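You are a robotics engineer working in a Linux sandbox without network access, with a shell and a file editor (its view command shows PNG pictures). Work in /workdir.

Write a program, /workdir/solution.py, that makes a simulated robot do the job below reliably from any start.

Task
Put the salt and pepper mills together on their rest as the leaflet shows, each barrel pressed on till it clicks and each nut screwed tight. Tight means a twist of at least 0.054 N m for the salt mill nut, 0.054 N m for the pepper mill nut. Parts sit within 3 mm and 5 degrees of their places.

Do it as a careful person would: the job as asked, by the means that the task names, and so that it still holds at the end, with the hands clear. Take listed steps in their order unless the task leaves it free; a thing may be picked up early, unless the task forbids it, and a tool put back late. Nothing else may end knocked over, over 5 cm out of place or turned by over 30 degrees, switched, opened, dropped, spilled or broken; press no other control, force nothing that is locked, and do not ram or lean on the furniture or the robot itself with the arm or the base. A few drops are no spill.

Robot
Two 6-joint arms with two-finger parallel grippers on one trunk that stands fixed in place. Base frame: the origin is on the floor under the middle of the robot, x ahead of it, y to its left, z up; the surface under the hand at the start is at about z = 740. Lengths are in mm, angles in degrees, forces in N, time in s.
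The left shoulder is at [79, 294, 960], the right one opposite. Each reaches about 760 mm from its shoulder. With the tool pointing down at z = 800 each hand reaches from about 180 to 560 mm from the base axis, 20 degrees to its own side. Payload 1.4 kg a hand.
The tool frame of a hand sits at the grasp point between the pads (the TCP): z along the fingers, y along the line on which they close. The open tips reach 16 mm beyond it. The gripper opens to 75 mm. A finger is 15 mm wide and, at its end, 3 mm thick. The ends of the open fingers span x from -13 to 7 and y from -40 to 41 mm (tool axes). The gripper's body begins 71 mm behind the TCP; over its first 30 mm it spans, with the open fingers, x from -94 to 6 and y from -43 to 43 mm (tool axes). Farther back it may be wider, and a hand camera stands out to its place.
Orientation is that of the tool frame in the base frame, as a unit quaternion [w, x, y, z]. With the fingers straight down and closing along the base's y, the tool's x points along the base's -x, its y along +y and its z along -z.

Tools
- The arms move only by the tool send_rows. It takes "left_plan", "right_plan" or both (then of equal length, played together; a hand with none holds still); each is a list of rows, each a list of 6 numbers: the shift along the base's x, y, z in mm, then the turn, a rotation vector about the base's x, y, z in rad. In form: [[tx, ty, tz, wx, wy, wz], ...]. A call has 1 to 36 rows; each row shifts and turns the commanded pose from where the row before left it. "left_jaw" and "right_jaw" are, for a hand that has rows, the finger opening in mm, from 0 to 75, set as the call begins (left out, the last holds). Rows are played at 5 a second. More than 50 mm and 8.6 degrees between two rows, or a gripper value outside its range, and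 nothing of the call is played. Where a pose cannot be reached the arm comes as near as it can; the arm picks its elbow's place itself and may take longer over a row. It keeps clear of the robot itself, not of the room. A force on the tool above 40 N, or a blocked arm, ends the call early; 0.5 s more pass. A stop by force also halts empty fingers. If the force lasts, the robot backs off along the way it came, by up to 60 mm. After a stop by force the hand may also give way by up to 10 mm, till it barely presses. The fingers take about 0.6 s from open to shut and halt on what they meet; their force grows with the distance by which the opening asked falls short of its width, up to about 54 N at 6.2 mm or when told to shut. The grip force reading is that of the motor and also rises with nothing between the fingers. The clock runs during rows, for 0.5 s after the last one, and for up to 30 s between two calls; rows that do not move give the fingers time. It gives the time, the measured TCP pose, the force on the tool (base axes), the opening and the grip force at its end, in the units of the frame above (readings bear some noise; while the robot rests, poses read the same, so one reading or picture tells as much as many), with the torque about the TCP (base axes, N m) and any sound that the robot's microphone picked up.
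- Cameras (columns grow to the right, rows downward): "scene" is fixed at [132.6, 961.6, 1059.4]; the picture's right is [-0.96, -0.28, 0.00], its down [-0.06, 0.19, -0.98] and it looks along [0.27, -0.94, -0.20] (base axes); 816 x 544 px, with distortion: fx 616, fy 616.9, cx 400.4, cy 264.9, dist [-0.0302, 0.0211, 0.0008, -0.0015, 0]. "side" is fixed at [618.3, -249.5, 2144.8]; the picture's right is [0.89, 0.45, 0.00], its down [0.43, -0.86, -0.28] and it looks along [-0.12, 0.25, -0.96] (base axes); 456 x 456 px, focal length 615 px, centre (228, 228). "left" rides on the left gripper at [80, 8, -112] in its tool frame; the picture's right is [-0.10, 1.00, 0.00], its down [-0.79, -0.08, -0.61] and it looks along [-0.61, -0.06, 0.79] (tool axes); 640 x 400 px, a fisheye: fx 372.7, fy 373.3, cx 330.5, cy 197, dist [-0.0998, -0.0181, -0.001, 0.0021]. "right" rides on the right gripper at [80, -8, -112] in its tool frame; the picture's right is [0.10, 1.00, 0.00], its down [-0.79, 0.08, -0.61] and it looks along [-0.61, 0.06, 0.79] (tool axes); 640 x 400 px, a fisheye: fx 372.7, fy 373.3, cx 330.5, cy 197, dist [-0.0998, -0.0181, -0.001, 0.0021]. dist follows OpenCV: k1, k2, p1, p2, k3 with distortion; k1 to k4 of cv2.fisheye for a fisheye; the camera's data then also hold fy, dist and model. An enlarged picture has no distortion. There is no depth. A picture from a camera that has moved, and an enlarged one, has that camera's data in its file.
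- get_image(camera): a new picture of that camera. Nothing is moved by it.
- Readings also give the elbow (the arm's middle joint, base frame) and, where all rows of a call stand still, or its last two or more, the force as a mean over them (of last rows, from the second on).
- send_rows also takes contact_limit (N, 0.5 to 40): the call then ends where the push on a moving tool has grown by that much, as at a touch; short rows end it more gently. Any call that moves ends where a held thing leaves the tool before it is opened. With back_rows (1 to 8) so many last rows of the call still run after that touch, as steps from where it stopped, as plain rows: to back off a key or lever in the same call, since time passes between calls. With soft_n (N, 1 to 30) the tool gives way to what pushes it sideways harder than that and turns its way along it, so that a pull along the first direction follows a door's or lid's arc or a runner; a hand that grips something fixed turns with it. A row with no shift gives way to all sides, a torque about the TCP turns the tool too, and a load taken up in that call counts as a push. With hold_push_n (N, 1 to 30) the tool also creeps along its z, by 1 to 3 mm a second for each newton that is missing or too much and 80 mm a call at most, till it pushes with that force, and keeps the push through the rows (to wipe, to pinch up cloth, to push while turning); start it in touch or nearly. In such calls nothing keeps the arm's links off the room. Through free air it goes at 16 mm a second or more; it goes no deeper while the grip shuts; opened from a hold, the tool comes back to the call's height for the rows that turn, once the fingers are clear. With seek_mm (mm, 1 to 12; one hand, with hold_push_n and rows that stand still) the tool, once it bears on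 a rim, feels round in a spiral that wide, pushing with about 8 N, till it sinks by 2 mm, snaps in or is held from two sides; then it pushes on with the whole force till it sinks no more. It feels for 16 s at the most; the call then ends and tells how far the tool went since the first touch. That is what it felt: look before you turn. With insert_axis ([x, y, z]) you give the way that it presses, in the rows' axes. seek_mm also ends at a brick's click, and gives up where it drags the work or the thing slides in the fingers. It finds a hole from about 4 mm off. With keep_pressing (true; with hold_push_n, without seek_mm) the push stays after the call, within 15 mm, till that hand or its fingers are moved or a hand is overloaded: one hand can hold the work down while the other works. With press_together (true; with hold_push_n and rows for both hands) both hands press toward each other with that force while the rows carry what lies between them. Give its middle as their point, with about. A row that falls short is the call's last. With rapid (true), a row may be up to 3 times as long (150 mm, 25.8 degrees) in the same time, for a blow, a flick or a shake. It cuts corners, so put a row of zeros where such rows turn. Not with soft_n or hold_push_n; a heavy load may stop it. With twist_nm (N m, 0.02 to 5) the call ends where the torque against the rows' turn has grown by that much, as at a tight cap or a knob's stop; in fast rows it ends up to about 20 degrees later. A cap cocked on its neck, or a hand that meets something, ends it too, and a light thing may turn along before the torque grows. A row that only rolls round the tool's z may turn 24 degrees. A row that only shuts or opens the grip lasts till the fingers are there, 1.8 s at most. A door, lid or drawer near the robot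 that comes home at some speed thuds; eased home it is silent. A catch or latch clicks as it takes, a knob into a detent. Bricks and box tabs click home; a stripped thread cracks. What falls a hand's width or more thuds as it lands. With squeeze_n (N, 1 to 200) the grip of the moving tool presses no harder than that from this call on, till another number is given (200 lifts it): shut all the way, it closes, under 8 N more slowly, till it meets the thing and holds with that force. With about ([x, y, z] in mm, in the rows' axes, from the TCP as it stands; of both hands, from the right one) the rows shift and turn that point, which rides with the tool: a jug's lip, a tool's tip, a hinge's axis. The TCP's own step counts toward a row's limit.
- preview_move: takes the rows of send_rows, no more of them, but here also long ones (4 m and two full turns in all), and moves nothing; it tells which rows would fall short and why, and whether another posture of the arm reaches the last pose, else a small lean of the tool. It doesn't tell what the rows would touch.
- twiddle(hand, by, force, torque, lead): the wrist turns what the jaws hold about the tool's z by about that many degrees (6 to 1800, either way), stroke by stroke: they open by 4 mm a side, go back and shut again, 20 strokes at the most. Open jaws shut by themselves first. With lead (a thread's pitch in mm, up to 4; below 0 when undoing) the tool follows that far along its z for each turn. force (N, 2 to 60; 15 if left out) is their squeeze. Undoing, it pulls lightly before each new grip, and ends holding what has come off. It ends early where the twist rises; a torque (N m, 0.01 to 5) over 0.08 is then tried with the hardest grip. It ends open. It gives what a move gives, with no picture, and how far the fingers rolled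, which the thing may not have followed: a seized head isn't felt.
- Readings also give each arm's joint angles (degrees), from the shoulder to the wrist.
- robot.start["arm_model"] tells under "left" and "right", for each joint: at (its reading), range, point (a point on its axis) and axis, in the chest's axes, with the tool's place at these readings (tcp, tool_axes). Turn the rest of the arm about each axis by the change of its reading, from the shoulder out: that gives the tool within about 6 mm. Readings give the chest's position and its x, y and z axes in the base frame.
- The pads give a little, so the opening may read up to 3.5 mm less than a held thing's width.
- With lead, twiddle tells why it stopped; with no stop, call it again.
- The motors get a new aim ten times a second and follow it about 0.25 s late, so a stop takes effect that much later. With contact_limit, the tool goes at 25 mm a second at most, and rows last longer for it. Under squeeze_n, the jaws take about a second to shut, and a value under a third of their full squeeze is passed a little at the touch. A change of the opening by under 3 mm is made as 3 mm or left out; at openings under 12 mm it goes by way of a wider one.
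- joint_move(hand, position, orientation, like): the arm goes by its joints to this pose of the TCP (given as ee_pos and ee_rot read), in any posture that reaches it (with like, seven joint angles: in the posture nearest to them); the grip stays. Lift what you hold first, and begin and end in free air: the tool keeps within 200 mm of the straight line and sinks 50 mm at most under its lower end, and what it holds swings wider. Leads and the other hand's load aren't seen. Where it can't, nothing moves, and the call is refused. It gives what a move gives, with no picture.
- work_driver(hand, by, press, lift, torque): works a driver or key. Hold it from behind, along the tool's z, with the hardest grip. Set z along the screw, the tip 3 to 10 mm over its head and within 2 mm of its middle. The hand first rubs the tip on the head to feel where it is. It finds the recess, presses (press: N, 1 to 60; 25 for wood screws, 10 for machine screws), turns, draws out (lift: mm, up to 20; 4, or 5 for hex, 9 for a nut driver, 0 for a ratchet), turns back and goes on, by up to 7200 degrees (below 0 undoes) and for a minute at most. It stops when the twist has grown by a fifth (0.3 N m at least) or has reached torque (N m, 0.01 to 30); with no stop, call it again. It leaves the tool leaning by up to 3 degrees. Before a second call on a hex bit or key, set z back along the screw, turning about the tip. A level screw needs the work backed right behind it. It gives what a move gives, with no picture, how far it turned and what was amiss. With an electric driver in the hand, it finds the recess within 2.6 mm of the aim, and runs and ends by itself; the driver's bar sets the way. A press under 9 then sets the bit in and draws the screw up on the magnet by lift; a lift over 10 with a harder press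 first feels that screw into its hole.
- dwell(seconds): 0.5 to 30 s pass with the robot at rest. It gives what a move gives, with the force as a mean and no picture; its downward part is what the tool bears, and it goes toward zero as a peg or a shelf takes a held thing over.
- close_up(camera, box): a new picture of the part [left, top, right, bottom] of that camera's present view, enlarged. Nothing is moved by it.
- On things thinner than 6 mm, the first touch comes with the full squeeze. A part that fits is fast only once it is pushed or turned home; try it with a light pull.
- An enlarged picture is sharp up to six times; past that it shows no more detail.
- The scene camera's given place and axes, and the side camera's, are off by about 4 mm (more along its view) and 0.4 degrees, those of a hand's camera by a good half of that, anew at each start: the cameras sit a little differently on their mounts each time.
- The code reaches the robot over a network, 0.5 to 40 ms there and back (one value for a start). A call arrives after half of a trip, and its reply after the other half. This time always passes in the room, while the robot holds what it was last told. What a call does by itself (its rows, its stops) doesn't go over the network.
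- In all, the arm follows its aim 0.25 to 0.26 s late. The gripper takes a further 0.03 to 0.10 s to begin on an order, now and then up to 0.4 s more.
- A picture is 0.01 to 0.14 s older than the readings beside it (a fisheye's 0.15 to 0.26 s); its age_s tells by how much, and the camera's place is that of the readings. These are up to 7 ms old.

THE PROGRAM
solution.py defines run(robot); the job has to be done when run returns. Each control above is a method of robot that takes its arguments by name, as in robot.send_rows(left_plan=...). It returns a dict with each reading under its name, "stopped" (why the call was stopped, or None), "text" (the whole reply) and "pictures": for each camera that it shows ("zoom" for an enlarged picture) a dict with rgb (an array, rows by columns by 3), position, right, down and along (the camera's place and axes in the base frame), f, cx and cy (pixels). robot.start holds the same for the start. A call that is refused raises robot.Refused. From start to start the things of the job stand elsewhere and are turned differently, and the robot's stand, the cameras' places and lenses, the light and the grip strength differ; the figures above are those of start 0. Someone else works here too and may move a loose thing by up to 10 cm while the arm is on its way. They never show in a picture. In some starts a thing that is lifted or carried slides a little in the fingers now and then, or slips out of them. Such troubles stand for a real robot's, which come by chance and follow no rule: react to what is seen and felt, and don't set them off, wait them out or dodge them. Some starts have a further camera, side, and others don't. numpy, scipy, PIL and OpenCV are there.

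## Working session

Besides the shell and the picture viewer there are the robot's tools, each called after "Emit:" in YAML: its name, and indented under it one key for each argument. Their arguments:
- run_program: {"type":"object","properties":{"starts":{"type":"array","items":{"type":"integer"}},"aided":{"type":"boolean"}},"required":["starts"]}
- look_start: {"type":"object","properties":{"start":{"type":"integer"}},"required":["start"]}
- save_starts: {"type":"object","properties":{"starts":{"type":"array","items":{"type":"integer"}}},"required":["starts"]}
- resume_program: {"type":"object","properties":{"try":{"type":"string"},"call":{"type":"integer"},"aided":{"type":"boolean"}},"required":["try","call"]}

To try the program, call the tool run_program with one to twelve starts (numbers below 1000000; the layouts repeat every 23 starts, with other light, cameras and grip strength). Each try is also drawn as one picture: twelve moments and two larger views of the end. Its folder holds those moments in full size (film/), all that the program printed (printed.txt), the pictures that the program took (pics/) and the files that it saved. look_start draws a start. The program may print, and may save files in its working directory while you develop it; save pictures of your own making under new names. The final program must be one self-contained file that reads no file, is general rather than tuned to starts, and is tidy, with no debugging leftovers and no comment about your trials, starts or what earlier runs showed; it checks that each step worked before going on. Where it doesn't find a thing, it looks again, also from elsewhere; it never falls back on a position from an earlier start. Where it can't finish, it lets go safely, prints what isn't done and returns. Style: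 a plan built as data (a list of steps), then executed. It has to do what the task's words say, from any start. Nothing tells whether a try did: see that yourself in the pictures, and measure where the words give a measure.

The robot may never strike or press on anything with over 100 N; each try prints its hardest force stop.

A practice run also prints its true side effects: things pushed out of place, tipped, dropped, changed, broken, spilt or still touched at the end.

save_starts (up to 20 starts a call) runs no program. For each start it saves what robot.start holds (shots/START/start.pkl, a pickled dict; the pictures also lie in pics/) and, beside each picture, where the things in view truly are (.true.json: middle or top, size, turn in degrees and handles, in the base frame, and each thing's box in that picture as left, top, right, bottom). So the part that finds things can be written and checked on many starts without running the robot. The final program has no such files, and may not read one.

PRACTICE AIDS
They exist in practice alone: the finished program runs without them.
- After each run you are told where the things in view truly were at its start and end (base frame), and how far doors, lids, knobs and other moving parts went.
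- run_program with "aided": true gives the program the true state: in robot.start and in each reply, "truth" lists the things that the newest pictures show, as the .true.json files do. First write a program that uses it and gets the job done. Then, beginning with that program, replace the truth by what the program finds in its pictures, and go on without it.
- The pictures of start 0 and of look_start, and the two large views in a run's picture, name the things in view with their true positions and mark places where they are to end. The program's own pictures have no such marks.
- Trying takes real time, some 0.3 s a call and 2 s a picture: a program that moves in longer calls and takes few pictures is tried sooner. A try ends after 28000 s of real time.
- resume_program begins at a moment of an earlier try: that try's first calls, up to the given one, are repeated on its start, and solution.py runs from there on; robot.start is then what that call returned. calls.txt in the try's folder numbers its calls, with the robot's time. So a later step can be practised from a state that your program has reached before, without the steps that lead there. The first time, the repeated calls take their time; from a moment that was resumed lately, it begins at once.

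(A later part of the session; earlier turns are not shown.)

```bash
cd /workdir && sed -n 1,420p m/h_job.py
```

```text
from g_planner import *


# ---------------------------------------------------------------- the work

SURVEY = [(x, y, pitch) for y, order in ((120, 1), (370, -1))
          for x, pitch in ((280, -10), (390, 2), (470, 15), (500, 28))[::order]]
MIDDLE, LOOK_ABOVE = (450, 0), 22
LAG, TOUCH = 3.5, 3.0
ON_FLATS, WITHIN_FLANGE = 6.6, 36
FIRST_STROKE, NUT_JAW, OVER_NUT = 90 * DEG, 42, 22
TIGHT, SURE_TWIST = 54, 130
ATTEMPTS = 14


def first_stroke(centre):
    """The motions of the hand in the stroke that starts a nut on its thread."""
    return swung(centre, -FIRST_STROKE * np.array([1, 2, 3]) / 3)


class Mill:
    def __init__(self, name, x):
        self.name, self.recess = name, shift(x, 9.5, 13)
        self.parts, self.presses = {}, 0
        self.clicked = self.latched = self.snug = self.tight = False

    def covers(self, part):
        """Whether the part is in this mill, with a later one on over it."""
        return part in list(filter(None, map(self.parts.get, PARTS)))[:-1]


class Job:
    def __init__(self, robot):
        belief, self.troubles = Belief(), (Trouble, robot.Refused, np.linalg.LinAlgError)
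        self.arms = [Arm(robot, belief, side) for side in ('right', 'left')]
        self.arms[0].other, self.arms[1].other = self.arms[::-1]
        self.scene = Scene(belief, self.arms)
        self.planner = Planner(self.scene, self.arms)
        self.mills = {'salt': Mill('salt', -50), 'pepper': Mill('pepper', 50)}
        self.calibrated = self.looked_over = False

    @property
    def rest(self):
        return next(thing for thing in self.scene.things + self.scene.lost if thing.kind == 'rest')

    # -- getting about

    def travel(self, arm, T, jaw=None):
        """Goes to the pose once the other arm is out of the way."""
        if not arm.other.parked and not arm.other.held:
            try:
                self.park(arm.other)
            except NoPath:
                self.park(arm)
                self.park(arm.other)
        self.go(arm, T, jaw)

    def go(self, arm, T, jaw=None):
        """Goes to the pose. The fingers are set as it leaves or, if they have no room there, as it arrives."""
        jaw = None if jaw == arm.jaw else jaw
        late = jaw is not None and min(self.planner.room(arm, arm.hand.pose, opening) for opening in (jaw, arm.opening)) < 10
        corners, paces = self.planner.route(arm, T, arm.opening if late or jaw is None else jaw)
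        arm.drop_trim()
        arm.move(corners, paces, 0 if late else 2, jaw=None if late else jaw)
        if np.linalg.norm(arm.miss(T)) > 25:
            raise Trouble(f'something holds the {arm.side} hand back')
        if late:
            arm.hold(3, jaw=jaw)
        arm.rebase(0.5)

    def park(self, arm):
        self.go(arm, parking(arm.side))
        arm.parked = True

    # -- finding the things

    def sees(self, arm, thing):
        """Looks at a thing, and farther round if it is not just where it is believed to be."""
        if self.scene.look([arm], thing) != [GONE]:
            return True
        around = np.concatenate([thing.corners + 25 * step for step in np.r_[np.eye(3), -np.eye(3)]])
        return self.scene.look([arm], thing, frame=around, doubt=3) == [THERE]

    def see(self, arm, thing):
        """Looks at a thing that has to be there. If it is gone, it or what it stands in is lost; a covered part cannot be gone."""
        if self.sees(arm, thing) or any(mill.covers(thing) for mill in self.mills.values()):
            return
        if thing is not arm.held:
            carried_off = isinstance(thing.parent, Thing) and thing.parent.kind == 'holder' and not self.sees(arm, thing.parent)
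            self.lose(thing.parent if carried_off else thing)
        raise Trouble(f'the {thing.kind} is not where it should be')

    def lose(self, thing):
        self.unseat(thing)
        self.scene.lose(thing)

    def survey(self, order):
        """Takes the hands over the table in this order of their poses, and gives the arm at each."""
        views = []
        for arm, (x, y, pitch) in itertools.product(self.arms, SURVEY):
            back, lean = grid([0, 15, 30], [0, 4, 8, 12]).T
            poses = shift(x - back, -y * SIDES[arm.side], 970) @ tool_turn(0, (pitch + lean) * DEG)
            views.append((arm, poses[arm.reaches(poses).argmax()]))
        for arm, T in sorted(views, key=lambda view: order(*view)):
            self.travel(arm, T)
            yield arm

    def visit(self, point, distance, aside=0.0):
        """Takes the hand that sees the point best to its view, this far aside of straight on, and gives that arm."""
        options = []
        for arm in self.arms:
            bearing = np.arctan2(*(point - shoulder(arm.side))[1::-1])
            cost, T = self.planner.vantage(arm, point, distance, bearing + aside, 15 * DEG)
            options.append((cost + arm.parked, arm, T))
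        cost, arm, T = min(options, key=lambda option: option[0])
        if not np.isfinite(cost):
            raise NoPath('no hand gets a view of the place')
        self.travel(arm, T, 75)
        return arm

    def tour(self, place, *asides):
        """Visits views of the table that begin with the place and then spread from it, once from each side, and gives the arm at each."""
        place = np.r_[place[:2], TABLE]
        spots = sorted(grid([300, 480, 660], np.arange(-440, 441, 220), [TABLE]), key=lambda spot: np.linalg.norm(spot - place))
        for aside, (point, more) in itertools.product(asides, [(place, 0), (place, 50), *((spot, 0) for spot in spots)]):
            with suppress(NoPath):
                yield self.visit(point, 350, (aside + more) * DEG * np.sign(point[1] + 1))

    def look_again(self, thing, aside):
        with suppress(NoPath):
            self.scene.look([self.visit(thing.centre, 280, aside * DEG)], thing, doubt=0)

    def is_real(self, thing):
        """Looks from more sides at a thing that few pictures bear out; a print, a chance edge or a block with no shaft does not pass."""
        for aside in (-40, 40, 0):
            if 0.1 < thing.trust < 0.45 and len(thing.supports) < 4:
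                self.look_again(thing, aside)
        return thing.trust > 0.32 and (thing.kind != 'holder' or any(map(self.is_real, self.scene.standing_in(thing))))

    def sees_in_mill(self, mill, part):
        """Whether a lost part is seen, from any of three sides, to have dropped into its place in the mill."""
        self.scene.add(part.kind, None, part.pose, part.doubt, part.doubt)
        self.seat(mill, part)
        for aside in (0, 40, -40):
            with suppress(NoPath):
                if self.sees(self.visit(part.centre, 200, aside * DEG), part) and max(part.supports, default=0) > 0.5:
                    return True
        self.lose(part)
        return False

    def seek(self, thing):
        """Finds a lost thing again: in the mill over which it was lost, else lying on the table, else leaning on something."""
        last, shape = thing.centre, thing.shape
        for mill in self.mills.values():
            if thing.kind in PARTS and thing.kind not in mill.parts and self.on_mill(mill, last) and self.sees_in_mill(mill, thing):
                return
        faint = thing.kind in ('nut', 'shaft')
        for aside, poses, least in ((0, shape.restings, 0.45 if faint else 0.55), (-45, shape.restings + shape.leanings, 0.42)):
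            for arm in self.tour(last, aside):
                self.scene.scan(arm, [(thing.kind, T) for T in poses], least)
                if thing in self.scene.things and not self.is_real(thing):
                    self.lose(thing)
                if thing in self.scene.things:
                    thing.doubt = thing.doubt + shape.round * spread(3, 3, 3, 4, 4, 0)
                    return
        raise Hopeless(f'the {thing.kind} cannot be found again')

    def has_rest(self):
        return bool(self.scene.of_kind('rest'))

    def find_rest(self):
        for arm in self.arms:
            self.go(arm, shift(300, -300 * SIDES[arm.side], 980) @ tool_turn(0, 0), 75)
            self.scene.see_fingers(arm)
        for arm in itertools.chain(self.survey(lambda _, T: (abs(T[1, 3]), abs(T[0, 3] - 380) // 60)), self.tour(MIDDLE, 0, -45)):
            self.scene.scan(arm, [('rest', np.eye(4))], 0.6)
            if self.has_rest():
                return
        raise Hopeless('the rest is not found')

    def calibrate(self):
        """Each hand looks at the rest from three sides, which shows how its arm truly stands."""
        for arm in sorted(self.arms, key=lambda arm: arm.parked):
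            bearing = np.arctan2(*(self.rest.centre - shoulder(arm.side))[1::-1])
            for yaw, pitch in ((-35, 20), (0, 0), (35, 20)):
                self.travel(arm, self.planner.vantage(arm, self.rest.centre, 330, bearing + yaw * DEG, pitch * DEG)[1])
                self.see(arm, self.rest)
            self.scene.see_fingers(arm)
        self.calibrated = True

    def sift(self):
        """Dismisses the finds that are not real, and gives the kinds of which too few are left."""
        for thing in [thing for thing in self.scene.things if thing.kind in COUNTS and thing.parent is None]:
            if not self.is_real(thing):
                self.scene.dismiss(thing)
        return [kind for kind, count in COUNTS.items() if len(self.scene.of_kind(kind)) < count]

    def find_parts(self):
        for arm in self.survey(lambda arm, _: arm.parked):
            self.scene.scan(arm, USUAL_RESTINGS)
        missing = self.sift()
        for aside, restings in ((0, USUAL_RESTINGS), (-45, ALL_RESTINGS)):
            for arm in self.tour(MIDDLE, aside) if missing else []:
                self.scene.scan(arm, [(kind, resting) for kind, resting in restings if kind in missing])
                missing = self.sift()
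                if not missing:
                    break
        if missing:
            raise Hopeless(f'a {missing[0]} is not found')
        for kind, count in COUNTS.items():
            for thing in sorted(self.scene.of_kind(kind), key=lambda thing: -thing.trust)[count:]:
                self.scene.dismiss(thing)
        self.planner.take_stock()
        self.scene.surveying = False

    def tell_apart(self):
        """Looks from more sides at each loose part whose tone is poorly read or close to that of its twin."""
        for kind in sorted(self.scene.unsorted - set(self.mills['salt'].parts)):
            pair = self.scene.of_kind(kind)
            for aside, part in itertools.product((0, -40, 40), pair):
                if sum(weight for _, weight in part.tones) < 0.4 or np.ptp([twin.tone for twin in pair]) < TONE_GAPS[kind]:
                    self.look_again(part, aside)
        note('things', self)
        self.scene.unsorted.clear()

    def choose_part(self, mill, kind):
        """The part of this kind that belongs to the mill: the paler one is the salt mill's."""
        pair = sorted(self.scene.of_kind(kind), key=lambda thing: thing.tone)
        free = [thing for thing in pair if all(thing is not other.parts.get(kind) for other in self.mills.values())]
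        return mill.parts.get(kind) or free[-1 if mill.name == 'salt' else 0]

    # -- taking and setting down

    def come_down_on(self, arm, part, grasp):
        """Puts the open fingers round the part, and gives the pose that the hand should have there; None if that has to be planned anew."""
        planned = part.keyed_pose @ grasp
        jaw = self.planner.roomiest(arm, planned, max(PARTS[part.kind].width, 52 * (part.kind == 'barrel')), [part])
        self.travel(arm, shift(z=HOVER) @ planned, WITHIN_FLANGE if part.kind == 'collar' and tilt(part.pose) < 25 * DEG else jaw)
        self.see(arm, part)
        turn = heading(inverse(part.pose) @ planned @ inverse(grasp))
        if part.kind in ('ring', 'shaft'):
            turn += wrap(part.key - turn, part.shape.key_period)
        grasp = spin(2, turn) @ grasp
        change = step_between(planned, part.pose @ grasp)
        if np.linalg.norm(change[:3]) > 6 or np.linalg.norm(change[3:]) > 10 * DEG:
            return None
        arm.glide(shift(z=14) @ part.pose @ grasp)
        arm.rebase()
        self.see(arm, part)
        arm.glide(shift(z=3) @ part.pose @ grasp, 6)
        arm.rebase()
        arm.play([arm.joints(part.pose @ grasp)])
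        arm.settle(part.pose @ grasp)
        return part.pose @ grasp

    def grip(self, arm, part, T):
        """Takes the part with the hand at the pose; False if the fingers have strayed or met a standing shaft's corners, and must come anew."""
        arm.shut(32)
        note('grip', arm, part, arm.miss(T) @ T[:3, :3])
        if np.linalg.norm((arm.miss(T) @ T[:3, :3])[::2]) > 4 + part.misses:
            part.misses += 1
            self.let_go(arm)
            return False
        if not arm.has(part):
            self.lose(part)
            raise Trouble(f'the {part.kind} is not between the fingers')
        if part.kind == 'shaft' and arm.opening < ON_FLATS:
            part.feel_key(arm.hand.pose[:3, 1])
        elif part.kind == 'shaft' and tilt(part.pose) < 25 * DEG and not part.key_felt:
            part.feel_key((spin(2, np.pi / 4) @ arm.hand.pose)[:3, 1])
            self.let_go(arm)
            return False
        self.unseat(part)
        part.hang_on(arm.hand)
        at_pads = inverse(part.local) @ shift(*GRIP_POINT)
        part.loosen(turned(at_pads, spread(0.5, 3, 0.3, 2, 0.7, 0.7)))
        for along in (-8, 8):
            part.confine(arm.hand, (at_pads[2, 3] + along) * UP, 1, 0, 0.15)
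        part.doubt = turned(at_pads, spread(2.5, 0.3, 2.5, 1, 5, 1)) + spread(0, 0, 14 * (part.kind == 'shaft'), 0, 0, 0)
        arm.held = part
        return True

    def lift(self, arm):
        """Raises the held part straight up, till it is clear of what it stood in or on."""
        part = arm.held
        own, others = skins([part]), skins(thing for thing in self.scene.things if thing is not part)
        under = others[cdist(others[:, :2], np.r_[own, [part.centre]][:, :2]).min(1) < 10]
        clear = max(under[:, 2].max(initial=0) + 14, TABLE + 28)
        for _ in range(5):
            rise = clear - skins([part])[:, 2].min()
            if rise < 2:
                return
            T = shift(z=rise + 3) @ arm.hand.pose
            if arm.reaches(T):
                arm.glide(T, 8)
            else:
                arm.move(self.planner.way_up(arm, arm.hand.pose, T[2, 3], 0), 8)
            arm.rebase()
        raise Trouble(f'the {part.kind} does not come up')

    def let_go(self, arm):
        arm.relax()
        arm.open(self.planner.roomiest(arm, arm.hand.pose, arm.opening))
        arm.held = None

    @staticmethod
    def back_off(arm, height):
        """Raises the open hand by the height, or by as much of it as it reaches."""
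        poses = shift(z=height * np.array([1, 0.7, 0.4])) @ arm.hand.pose
        for T in poses[arm.reaches(poses)][:1]:
            arm.glide(T, 10)

    def lower(self, arm, pose_at, entry, bottom):
        """Lowers the held part, steering it until it is at the entry; True if it meets something above the bottom.

        pose_at(height) is the part's way. It is counted in heights above the place where the part belongs.
        Where the part stays behind, the hand pushes rather than asks for more, since a soft arm would stray sideways.
        """
        part, pauses, push = arm.held, 0, 0.0
        height = asked = self.height(part, pose_at)
        while height > bottom:
            off = np.linalg.norm((part.pose[:3, 3] - pose_at(height)[:3, 3])[:2])
            far = entry - height > 16 and asked - max(bottom, 0) > 20 and not push
            if push:
                asked = height - LAG
            elif height > entry + 0.5 and off > np.interp(height - entry, (4, 10, 12), (1.1, 2.5, 99)) and pauses < 6:
                pauses += 1
            else:
                asked = max(bottom, 0) + 10 if far else min(asked, height + 1) - (2.5 if height < entry + 9 else 5)
            if far:
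                arm.glide(pose_at(asked) @ inverse(part.local), contact_limit=9)
            else:
                arm.play([arm.joints(pose_at(asked) @ inverse(part.local), push, part.local[:3, 3])])
            before, height = height, self.height(part, pose_at)
            note('lower', arm, asked, pose_at(asked) @ inverse(part.local), push)
            if push >= TOUCH and before - height < 1:
                return True
            if height - asked > LAG - bool(push) and before - height < 1:
                push += 1
            else:
                if (height > entry + 0.5 or far) and not push:
                    arm.rebase(0.6, arm.joints(pose_at(height) @ inverse(part.local)))
                push = 0.0
        return False

    @staticmethod
    def height(part, pose_at):
        return part.pose[2, 3] - pose_at(0)[2, 3]

    def wiggle(self, arm, pose_at, twist):
        """Rubs the held part round on what it has met, turning it to and fro; True if it sinks."""
        part = arm.held
        start = self.height(part, pose_at)
        for size in (0.4, 0.7, 1):
            turns = np.linspace(0, 4 * np.pi, 17)[1:]
            path = [shift(*(5.5 * size * np.array([np.cos(a), np.sin(a)]))) @ pose_at(start - 2) @ spin(2, size * twist * np.sin(a / 2))
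                    for a in turns]
            arm.play([arm.joints(T @ inverse(part.local), 1.5, part.local[:3, 3]) for T in [*path, pose_at(start - 2)]])
            note('wiggle', arm, start, self.height(part, pose_at))
            if self.height(part, pose_at) < max(start - 2, PARTS[part.kind].slides):
                return True
        return False

    def set_down(self, arm, T):
        part = arm.held
        self.travel(arm, shift(z=HOVER) @ T @ inverse(part.local))
        self.sees(arm, part)
        arm.glide(shift(z=12) @ T @ inverse(part.local))
        arm.rebase()
        self.lower(arm, lambda height: shift(z=height) @ T, 5, -1)
        self.let_go(arm)
        T = self.scene.laid(part.kind, part.pose)
        part.reset(None, T, lying(part.shape, T, 2, 2))
        part.doubt = lying(part.shape, T, 8, 6)
        if tilt(T) > 0.1:
            part.forget_key()
        self.back_off(arm, HOVER)
        self.see(arm, part)

    def put_aside(self, arm):
        """Sets the held part down at the free place that is easiest to reach; if need be, just as it is held."""
        part = arm.held
        self.lift(arm)
        as_held = shift(*-part.centre[:2], -skins([part])[:, 2].min()) @ part.keyed_pose
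        for poses in (None, [as_held]):
            options = [self.planner.best_turn(arm, stop) for stop in self.planner.free_places(part, poses)]
            cost, *choice = min(options, key=lambda option: option[0], default=[np.inf])
            if np.isfinite(cost):
                return self.set_down(arm, choice[1])
        raise Trouble(f'no place is found to set the {part.kind} down')

    def empty_hands(self, but=None):
        for arm in self.arms:
            if arm.held not in (None, but):
                self.put_aside(arm)

    # -- building the mills

    def seat_pose(self, mill, kind):
        """Where the part belongs, turned as its key asks."""
        guide = {'ring': 'foot', 'head': 'shaft'}.get(kind)
        T = self.rest.pose @ mill.recess @ shift(z=PARTS[kind].seat)
        return shift(*T[:3, 3]) @ spin(2, heading(mill.parts[guide].keyed_pose) if guide else 0.0)

    def on_mill(self, mill, point):
        return np.linalg.norm((point - self.seat_pose(mill, 'foot')[:3, 3])[:2]) < 40

    def standing(self, mill):
        return [self.rest, *mill.parts.values()]

    @staticmethod
    def approach(kind):
        """The height above its seat at which the part is brought over the mill."""
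        return LOOK_ABOVE + {'foot': RECESS, 'shaft': SHAPES['foot'].height}.get(kind, SHAFT_TIP) - PARTS[kind].seat

    def goal(self, mill, kind):
        handling, T = PARTS[kind], self.seat_pose(mill, kind)
        onward = np.zeros(len(TURNS))
        motions = shift(z=np.array([0.5, 1]) * (self.approach(kind) + 10 - handling.slides))
        if kind in ('ring', 'head'):
```

```bash
cd /workdir && sed -n 420,830p m/h_job.py
```

```text
        if kind in ('ring', 'head'):
            onward[np.abs(wrap(BEARINGS[0], SHAPES[kind].key_period)) > 0.01] = np.inf
        if kind == 'foot':
            out = min((T[:3, 3] - shoulder(side) for side in SIDES), key=np.linalg.norm)
            onward = (wrap(BEARINGS[0] - np.arctan2(out[1], out[0]), np.pi) / (40 * DEG)) ** 2
        if kind == 'nut':
            motions = [motions[-1], *first_stroke(T[:3, 3])]
        return Place(shift(z=handling.slides) @ T, motions, self.standing(mill), onward)

    def on_axis(self, mill, part, guide, turn, height):
        """The upright pose of the part at a height above its seat, on the axis of the guide."""
        seat = self.seat_pose(mill, part.kind)
        axis = self.rest.pose @ mill.recess if guide == 'rest' else mill.parts[guide].pose
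        place = axis[:3, 3] + axis[:3, 2] * (seat[2, 3] + height - axis[2, 3]) / axis[2, 2]
        if part.kind in ('ring', 'head'):
            turn += wrap(heading(seat) - part.key - turn, part.shape.key_period)
        return shift(*place) @ spin(2, turn)

    def watchers(self, arm, drop):
        """Brings the idle hand, if it can, to where it sees the held part from the side and leaves it room to go down and turn."""
        idle, point = arm.other, arm.held.pose[:3, 3] - 10 * UP
        bearing = np.arctan2(*(point - shoulder(idle.side))[1::-1])
        way = shift(z=-drop * np.array([0, 0.5, 1])) @ arm.hand.pose
        with arm.stationed([*way, *(first_stroke(point) @ way[-1] if arm.held.kind == 'nut' else [])]):
            cost, T = self.planner.vantage(idle, point, 300, bearing, 40 * DEG, across=point - arm.camera.pose[:3, 3])
        note('watch', idle, cost, T, point, arm)
        if cost > 40:
            return []
        try:
            self.go(idle, T, 75)
        except NoPath:
            return []
        idle.hand.drift(1, 8)
        return [idle]

    def line_up(self, arm, watchers, mill, guide, turn, height):
        """Brings the held part over the guide, by pictures that show both."""
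        part, below = arm.held, self.rest if guide == 'rest' else mill.parts[guide]
        for _ in range(3):
            around = carry(part.pose, box_corners((-28, -28, -42), (28, 28, min(55, part.shape.height))))
            for thing, seen in zip((part, below), self.scene.look([arm, *watchers], part, below, frame=around)):
                if seen == GONE:
                    self.see(arm, thing)
            T = self.on_axis(mill, part, guide, turn, height) @ inverse(part.local)
            note('line_up', arm, T, part)
            miss = step_between(T @ part.local, part.pose)
            if np.linalg.norm(miss[:2]) < 2.5 and np.linalg.norm(miss[3:]) < 3 * DEG:
                return
            arm.glide(T, 4)
            arm.rebase(0.6)

    def insert(self, arm, mill, turn):
        part = arm.held
        entries, slides = PARTS[part.kind].entries, PARTS[part.kind].slides
        top = self.approach(part.kind)
        self.travel(arm, self.on_axis(mill, part, entries[0][1], turn, top + 6) @ inverse(part.local))
        if part.kind == 'foot':
            self.see(arm, self.rest)
        if part.kind == 'nut':
            mill.parts['head'].doubt = spread(0.8, 0.8, 0.8, 0.25, 0.25, 0)
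        if part.kind in ('ring', 'barrel'):
            self.line_up(arm, [], mill, 'shaft', turn, top)
            arm.glide(self.on_axis(mill, part, 'foot', turn, entries[0][0] + 16) @ inverse(part.local), contact_limit=9)
            arm.rebase(0.6)
        watchers = self.watchers(arm, self.above_seat_held(mill, part))
        arm.clicked = False
        for (entry, guide), (next_entry, next_guide) in itertools.pairwise([*entries, (None, None)]):
            height = max(self.above_seat_held(mill, part), entry + 9)
            self.line_up(arm, watchers, mill, guide, turn, min(top, height))

            def pose_at(height):
                return self.on_axis(mill, part, guide, turn, height)

            bottom = next_entry + 11 if next_guide else slides - 2.5 if part.kind == 'sleeve' else -1
            while self.lower(arm, pose_at, entry, bottom) and self.height(part, pose_at) > slides:
                on_loose_shaft = guide == 'shaft' and 'collar' not in mill.parts and self.height(part, pose_at) > entry - 5
                if on_loose_shaft or not self.wiggle(arm, pose_at, {'ring': 8 * DEG, 'head': 20 * DEG}.get(part.kind, 0)):
                    raise Trouble(f'the {part.kind} is held up {self.height(part, pose_at):.0f} mm above its seat')
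        note('met', arm, self.height(part, pose_at))
        self.leave(arm, mill, self.height(part, pose_at))
        if self.scene.look([*watchers, arm], part) != [THERE]:
            self.see(arm, part)
        note('seated', self, mill, part)

    def leave(self, arm, mill, height):
        """Leaves the held part in the mill, where it has come to this height above its seat. A nut is first started on its thread."""
        part, centre = arm.held, arm.held.pose[:3, 3]
        if part.kind == 'nut' and (height < 1.5 or np.hypot(*carry(inverse(mill.parts['head'].pose), centre[None])[0, :2]) > 4):
            raise Trouble('the nut has missed the shaft')
        mill.clicked |= part.kind == 'barrel' and arm.clicked
        self.seat(mill, part, max(height, 0) * (part.kind in ('barrel', 'nut')))
        arm.held = None
        if part.kind == 'nut':
            with suppress(Trouble):
                self.swing(arm, centre, arm.hand.pose, FIRST_STROKE, 3)
        self.let_go(arm)
        self.back_off(arm, 22)

    def seat(self, mill, part, height=0.0):
        """From now on the part is taken to be in the mill, at this height above its seat."""
        seat = PARTS[part.kind].seat
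        base = next((mill.parts[kind] for kind in ('head', 'foot') if kind in mill.parts and PARTS[kind].seat < seat), self.rest)
        local = (mill.recess if base is self.rest else shift(z=-PARTS[base.kind].seat)) @ shift(z=seat + height)
        local = local @ spin(2, heading(inverse(base.pose @ local) @ part.pose))
        play = 0.6 if base is self.rest else 0.3
        lean = 0.7 if part.kind in ('shaft', 'collar', 'head') else 4 if part.kind == 'barrel' and not mill.clicked else 2
        sway = (part.kind in ('collar', 'head')) * turned(inverse(local), spread(0, 0, 0, 0.5, 0.5, 0))
        part.reset(base, local, spread(play, play, 0.5 + bool(height), 0.4, 0.4, 0) + sway)
        part.doubt = spread(play + 0.3, play + 0.3, 2 if part.kind == 'shaft' else 4, lean, lean, 0) + 2 * sway
        mill.parts[part.kind] = part

    def unseat(self, part):
        for mill in self.mills.values():
            if mill.parts.get(part.kind) is part:
                del mill.parts[part.kind]

    def above_seat_held(self, mill, part):
        return part.pose[2, 3] - self.seat_pose(mill, part.kind)[2, 3]

    def above_seat(self, mill, kind):
        """How far the part was last seen above its seat; infinite if it is not on the mill's axis."""
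        if kind not in mill.parts:
            return np.inf
        T = inverse(self.seat_pose(mill, kind)) @ mill.parts[kind].pose
        return T[2, 3] if np.hypot(*T[:2, 3]) < 4.5 and tilt(T) < (12 if kind == 'barrel' else 4.5) * DEG else np.inf

    def is_fitted(self, mill, kind):
        """Whether the part was seen in its place, or the next one has gone on over it."""
        mill = self.mills[mill]
        return mill.covers(mill.parts.get(kind)) or self.above_seat(mill, kind) < PARTS[kind].sits

    def fit_part(self, mill, kind):
        """Does one leg of a part's way: to the mill, or to a stop where it is taken anew."""
        mill = self.mills[mill]
        part, goal = self.choose_part(mill, kind), self.goal(mill, kind)
        self.empty_hands(but=part)
        arm = next((arm for arm in self.arms if arm.held), None)
        if arm is None:
            origin = goal._replace(pose=part.keyed_pose) if kind in mill.parts else origin_of(part)
            arm, grasp = self.planner.plan(part, origin, goal)
            if arm is None:
                return self.clear_way(part, origin, goal)
            T = self.come_down_on(arm, part, grasp)
            if T is None or self.is_fitted(mill.name, kind) or not self.grip(arm, part, T):
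                return
        self.lift(arm)
        place, T = self.planner.choose_place(arm, goal) if self.sees(arm, part) else (None, None)
        if place is goal:
            self.insert(arm, mill, heading(T))
        elif place:
            self.set_down(arm, T)
        else:
            self.put_aside(arm)

    def clear_way(self, part, origin, goal):
        """Puts aside a loose part that keeps the hands from this one."""
        built = [thing for mill in self.mills.values() for thing in mill.parts.values()]
        loose = [thing for thing in self.scene.things if thing.kind in PARTS and thing not in [part, *built]]
        for thing in self.planner.blockers(part, origin, goal, loose):
            arm, grasp = self.planner.plan(thing, origin_of(thing))
            if arm:
                T = self.come_down_on(arm, thing, grasp)
                if T is not None and self.grip(arm, thing, T):
                    self.put_aside(arm)
                return
        raise Trouble(f'no way is found to bring the {part.kind} to its place')

    def press_barrel(self, mill):
        """Grips the barrel by its top, sets it upright and pushes it down till it clicks.

        One that clicks in askew is pressed once more; one that will not click is set onto its catches anew.
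        """
        mill = self.mills[mill]
        barrel, had_clicked = mill.parts['barrel'], mill.clicked
        self.empty_hands()

        def upright():
            height = 9 if mill.presses % 3 == 2 and not had_clicked else self.above_seat(mill, 'barrel')
            return self.on_axis(mill, barrel, 'foot', heading(barrel.pose), height)

        arm, grasp = self.planner.presser(barrel, upright(), self.standing(mill))
        if self.come_down_on(arm, barrel, grasp) is None or not self.is_fitted(mill.name, 'barrel'):
            return
        arm.shut(200)
        if not arm.has(barrel):
            raise Trouble('the top of the barrel is not between the fingers')
        arm.clicked = False
        try:
            self.press(arm, upright() @ inverse(barrel.pose) @ arm.hand.pose)
        finally:
            mill.presses, mill.clicked, mill.latched = mill.presses + 1, had_clicked or arm.clicked, had_clicked
            self.seat(mill, barrel, 0 if mill.clicked else np.clip(self.above_seat(mill, 'barrel'), 0, 8))
        self.let_go(arm)
        self.back_off(arm, HOVER)
        self.see(arm, barrel)
        mill.clicked = self.above_seat(mill, 'barrel') < (3.5 if mill.clicked else 1.5)
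        mill.latched = mill.clicked and (had_clicked or tilt(barrel.pose) < 1.1 * DEG)
        note('seated', self, mill, barrel)

    @staticmethod
    def press(arm, T):
        """Pushes down from the pose, harder and harder till just after a click, and steers against straying sideways."""
        arm.glide(T, 3)
        steer = np.zeros(3)
        for push in range(2, 31, 2):
            clicked = arm.clicked
            arm.play([arm.joints(shift(*steer) @ T, push, np.zeros(3))])
            miss, lag = arm.miss(T), np.linalg.norm((arm.sent - arm.hand.pose)[:3, 3])
            note('press', push, miss, tw(step_between(T, arm.hand.pose))[3:], arm.wrench, 'lag', lag.round(), steer[:2])
            astray = np.hypot(*miss[:2])
            if clicked or astray > 7.5 or miss[2] < -16 or lag > 112:
                return
            steer[:2] -= unit(miss[:2]) * max(astray - 1.5, 0)

    @staticmethod
    def swing(arm, centre, T, angle, push):
        """Swings the hand from the pose T clockwise round the upright line through the centre, pushing down."""
        with suppress(Slip):
            arm.move([arm.joints(P, push) for P in swung(centre, np.linspace(0, -angle, 16)) @ T], 44, 1)

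    def stroke(self, arm, nut, on_nut, angle, squeeze):
        """Comes down on the nut, turns it and goes back to over it; gives the twist at the end of the turn in N mm."""
        centre = nut.pose[:3, 3]
        T = shift(*centre) @ on_nut
        arm.glide(T, 8)
        arm.settle(T)
        arm.shut(squeeze)
        if not arm.has(nut):
            raise Trouble('the nut is not between the fingers')
        self.swing(arm, centre, T, angle, 1.5)
        loaded, done = arm.wrench[5], heading(arm.hand.pose @ inverse(T))
        arm.open(NUT_JAW)
        twist = loaded - max(arm.wrench[5], 0)
        note('turned', f'sq {squeeze} by {-done / DEG:.0f} Mz {loaded:.0f} {arm.wrench[5]:.0f}', arm.miss(swung(centre, done) @ T), truth(centre, 4)[-260:] if STATE.get('truth') else '')
        arm.move([arm.joints(P) for P in shift(z=OVER_NUT) @ swung(centre, np.linspace(done, 0, 8)) @ T], 44)
        arm.rebase(0.5)
        return twist

    def run_down_nut(self, mill):
        """Screws the nut down onto the head while the other hand watches the gap close."""
        mill = self.mills[mill]
        head, nut = mill.parts['head'], mill.parts['nut']
        self.clear_hands()
        watcher, view, arm, T, angle = self.planner.two_hands(self.planner.side_views, nut, nut, self.standing(mill), 150 * DEG)
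        on_nut = shift(*-nut.pose[:3, 3]) @ T
        self.go(watcher, view, 75)
        self.see(watcher, head)
        self.go(arm, shift(z=OVER_NUT) @ T, NUT_JAW)
        self.see(arm, nut)
        least, in_vain = np.inf, 0.0
        while True:
            mill.parts['foot'].loosen(spread(0.4, 0.4, 0, 0, 0, 0))
            nut.loosen(spread(0.1, 0.1, 0.7, 0.1, 0.1, 0))
            if self.scene.look([watcher, arm], head, nut, doubt=0)[1] == GONE:
                self.see(arm, nut)
            gap = (inverse(head.pose) @ nut.pose)[2, 3] - head.shape.height
            note('gap', round(gap, 2))
            if gap < least - 0.3:
                least, in_vain = gap, 0.0
            if gap < 0.3 or in_vain > 400 * DEG:
                break
            self.stroke(arm, nut, on_nut, angle, 10)
            in_vain += angle
        if gap > 1.5:
            raise Trouble('the nut does not go down')
        mill.snug = True

    def reach_round(self, arm, head, T):
        """Puts the open fingers round the head from the side."""
        on_head = shift(*-head.pose[:3, 3]) @ T
        self.travel(arm, T @ shift(z=-BACK_OFF), 75)
        for back in (22, 0):
            self.see(arm, head)
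            T = shift(*head.pose[:3, 3]) @ on_head @ shift(z=-back)
            arm.glide(T, 6)
            arm.rebase()
        arm.settle(T, tolerance=0.8)

    def tighten_nut(self, mill):
        """One hand holds the head. The other turns the nut till it slips in the fingers, twice, at well over the twist asked for."""
        mill = self.mills[mill]
        head, nut = mill.parts['head'], mill.parts['nut']
        self.clear_hands()
        holder, hold, arm, T, angle = self.planner.two_hands(self.planner.side_grips, head, nut, self.standing(mill), 60 * DEG)
        on_nut = shift(*-nut.pose[:3, 3]) @ T
        self.reach_round(holder, head, hold)
        holder.shut(32)
        if not holder.has(head):
            raise Trouble('the head is not between the fingers')
        mill.parts['foot'].loosen(spread(0.4, 0.4, 0.1, 0.5, 0.5, 0))
        self.go(arm, shift(z=OVER_NUT) @ shift(*nut.pose[:3, 3]) @ on_nut, NUT_JAW)
        self.see(arm, nut)
        squeeze, twists = 24, []
        while not mill.tight and len(twists) < 20:
            twists.append(self.stroke(arm, nut, on_nut, angle, squeeze))
            mill.tight = sum(twist > SURE_TWIST for twist in twists) > 1
            squeeze = min(squeeze + (8 if TIGHT < max(twists) <= SURE_TWIST else 2), 54)
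            self.scene.look([arm], nut, doubt=0)
        self.park(arm)
        holder.open(75)
        holder.glide(holder.hand.pose @ shift(z=-BACK_OFF))
        mill.parts['foot'].loosen(spread(0.4, 0.4, 0.1, 0.5, 0.5, 0))
        self.see(holder, head)
        note('seated', self, mill, nut)

    def look_over(self):
        """A last look, which shows that both mills still stand as they were built."""
        for mill in self.mills.values():
            arm = self.visit(mill.parts['head'].centre, 260)
            for kind in ('head', 'nut'):
                self.see(arm, mill.parts[kind])
        self.looked_over = True

    # -- troubles

    def unload(self):
        """Takes the push off the hands and sees what they still hold. A loose part is lifted clear, anything else is let go."""
        for arm in self.arms:
            if not arm.parked:
                arm.relax(2)
                if arm.held and not arm.has(arm.held):
                    self.lose(arm.held)
                    arm.held = None
                if arm.held:
                    self.lift(arm)
                elif not arm.jaw:
                    self.let_go(arm)

    def recover(self, afresh):
        """Unloads the hands and finds again what was lost. afresh asks that what is held be put aside, so that it is taken anew."""
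        self.unload()
        if afresh or self.scene.lost:
            self.empty_hands()
        while self.scene.lost:
            self.seek(self.scene.lost[0])

    def clear_hands(self):
        self.empty_hands()
        lower = min(self.arms, key=lambda arm: arm.hand.pose[2, 3] + 1000 * arm.parked)
        if not lower.parked:
            self.travel(lower, parking(lower.side))
            lower.parked = True

    def withdraw(self):
        self.unload()
        self.clear_hands()

    def undone(self, plan):
        return [step for step in plan if not step.check(self, *step.arguments)]

    def work(self, plan):
        """Works at the first step that is not done, till all are; if one cannot be done, gives the reason."""
        tries, troubles, troubled, reason = Counter(), Counter(), False, None
        while self.undone(plan):
            step = self.undone(plan)[0]
            note('step', self, step, tries[step])
            if not tries[step]:
                reason, self.planner.shunned = 'it did not come out right', []
            tries[step] += 1
            if tries[step] > ATTEMPTS:
                return reason
            try:
                if troubled:
                    self.recover(afresh=troubles[step] % 3 == 2 and 'shaft' not in step.arguments)
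                    troubled = False
                    step = self.undone(plan)[0]
                step.action(self, *step.arguments)
            except Hopeless as end:
                return str(end)
            except self.troubles as trouble:
                note('TROUBLE', trouble)
                self.planner.shun_latest()
                reason, troubled = str(trouble), True
                troubles[step] += 1


Step = namedtuple('Step', 'words action check arguments')
FINISHES = {'barrel': [('press home', Job.press_barrel, lambda job, mill: job.mills[mill].latched)],
            'nut': [('screw down', Job.run_down_nut, lambda job, mill: job.mills[mill].snug),
                    ('tighten', Job.tighten_nut, lambda job, mill: job.mills[mill].tight)]}
PLAN = [Step('find the rest', Job.find_rest, Job.has_rest, ()),
        Step('calibrate the arms', Job.calibrate, lambda job: job.calibrated, ()),
        Step('find the parts', Job.find_parts, lambda job: not job.scene.surveying, ()),
        Step("tell the salt mill's parts from the pepper mill's", Job.tell_apart, lambda job: not job.scene.unsorted, ())]
for kind, mill in itertools.product(PARTS, ('salt', 'pepper')):
    PLAN.append(Step(f"fit the {mill} mill's {kind}", Job.fit_part, Job.is_fitted, (mill, kind)))
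    for verb, action, check in FINISHES.get(kind, []):
        PLAN.append(Step(f"{verb} the {mill} mill's {kind}", action, check, (mill,)))
PLAN.append(Step('look the mills over', Job.look_over, lambda job: job.looked_over, ()))
PLAN.append(Step('take the hands away', Job.withdraw, lambda job: all(arm.parked and not arm.held for arm in job.arms), ()))


def run(robot):
    job = Job(robot)
    reason = job.work(PLAN)
    if not reason:
        print('Both mills are put together.')
        return
    undone = job.undone(PLAN[:-1])
    job.scene.lost.clear()
    job.work(PLAN[-1:])
    print(f'Stopped because {reason}. Not done:', '; '.join(step.words for step in undone + job.undone(PLAN[-1:])))
```

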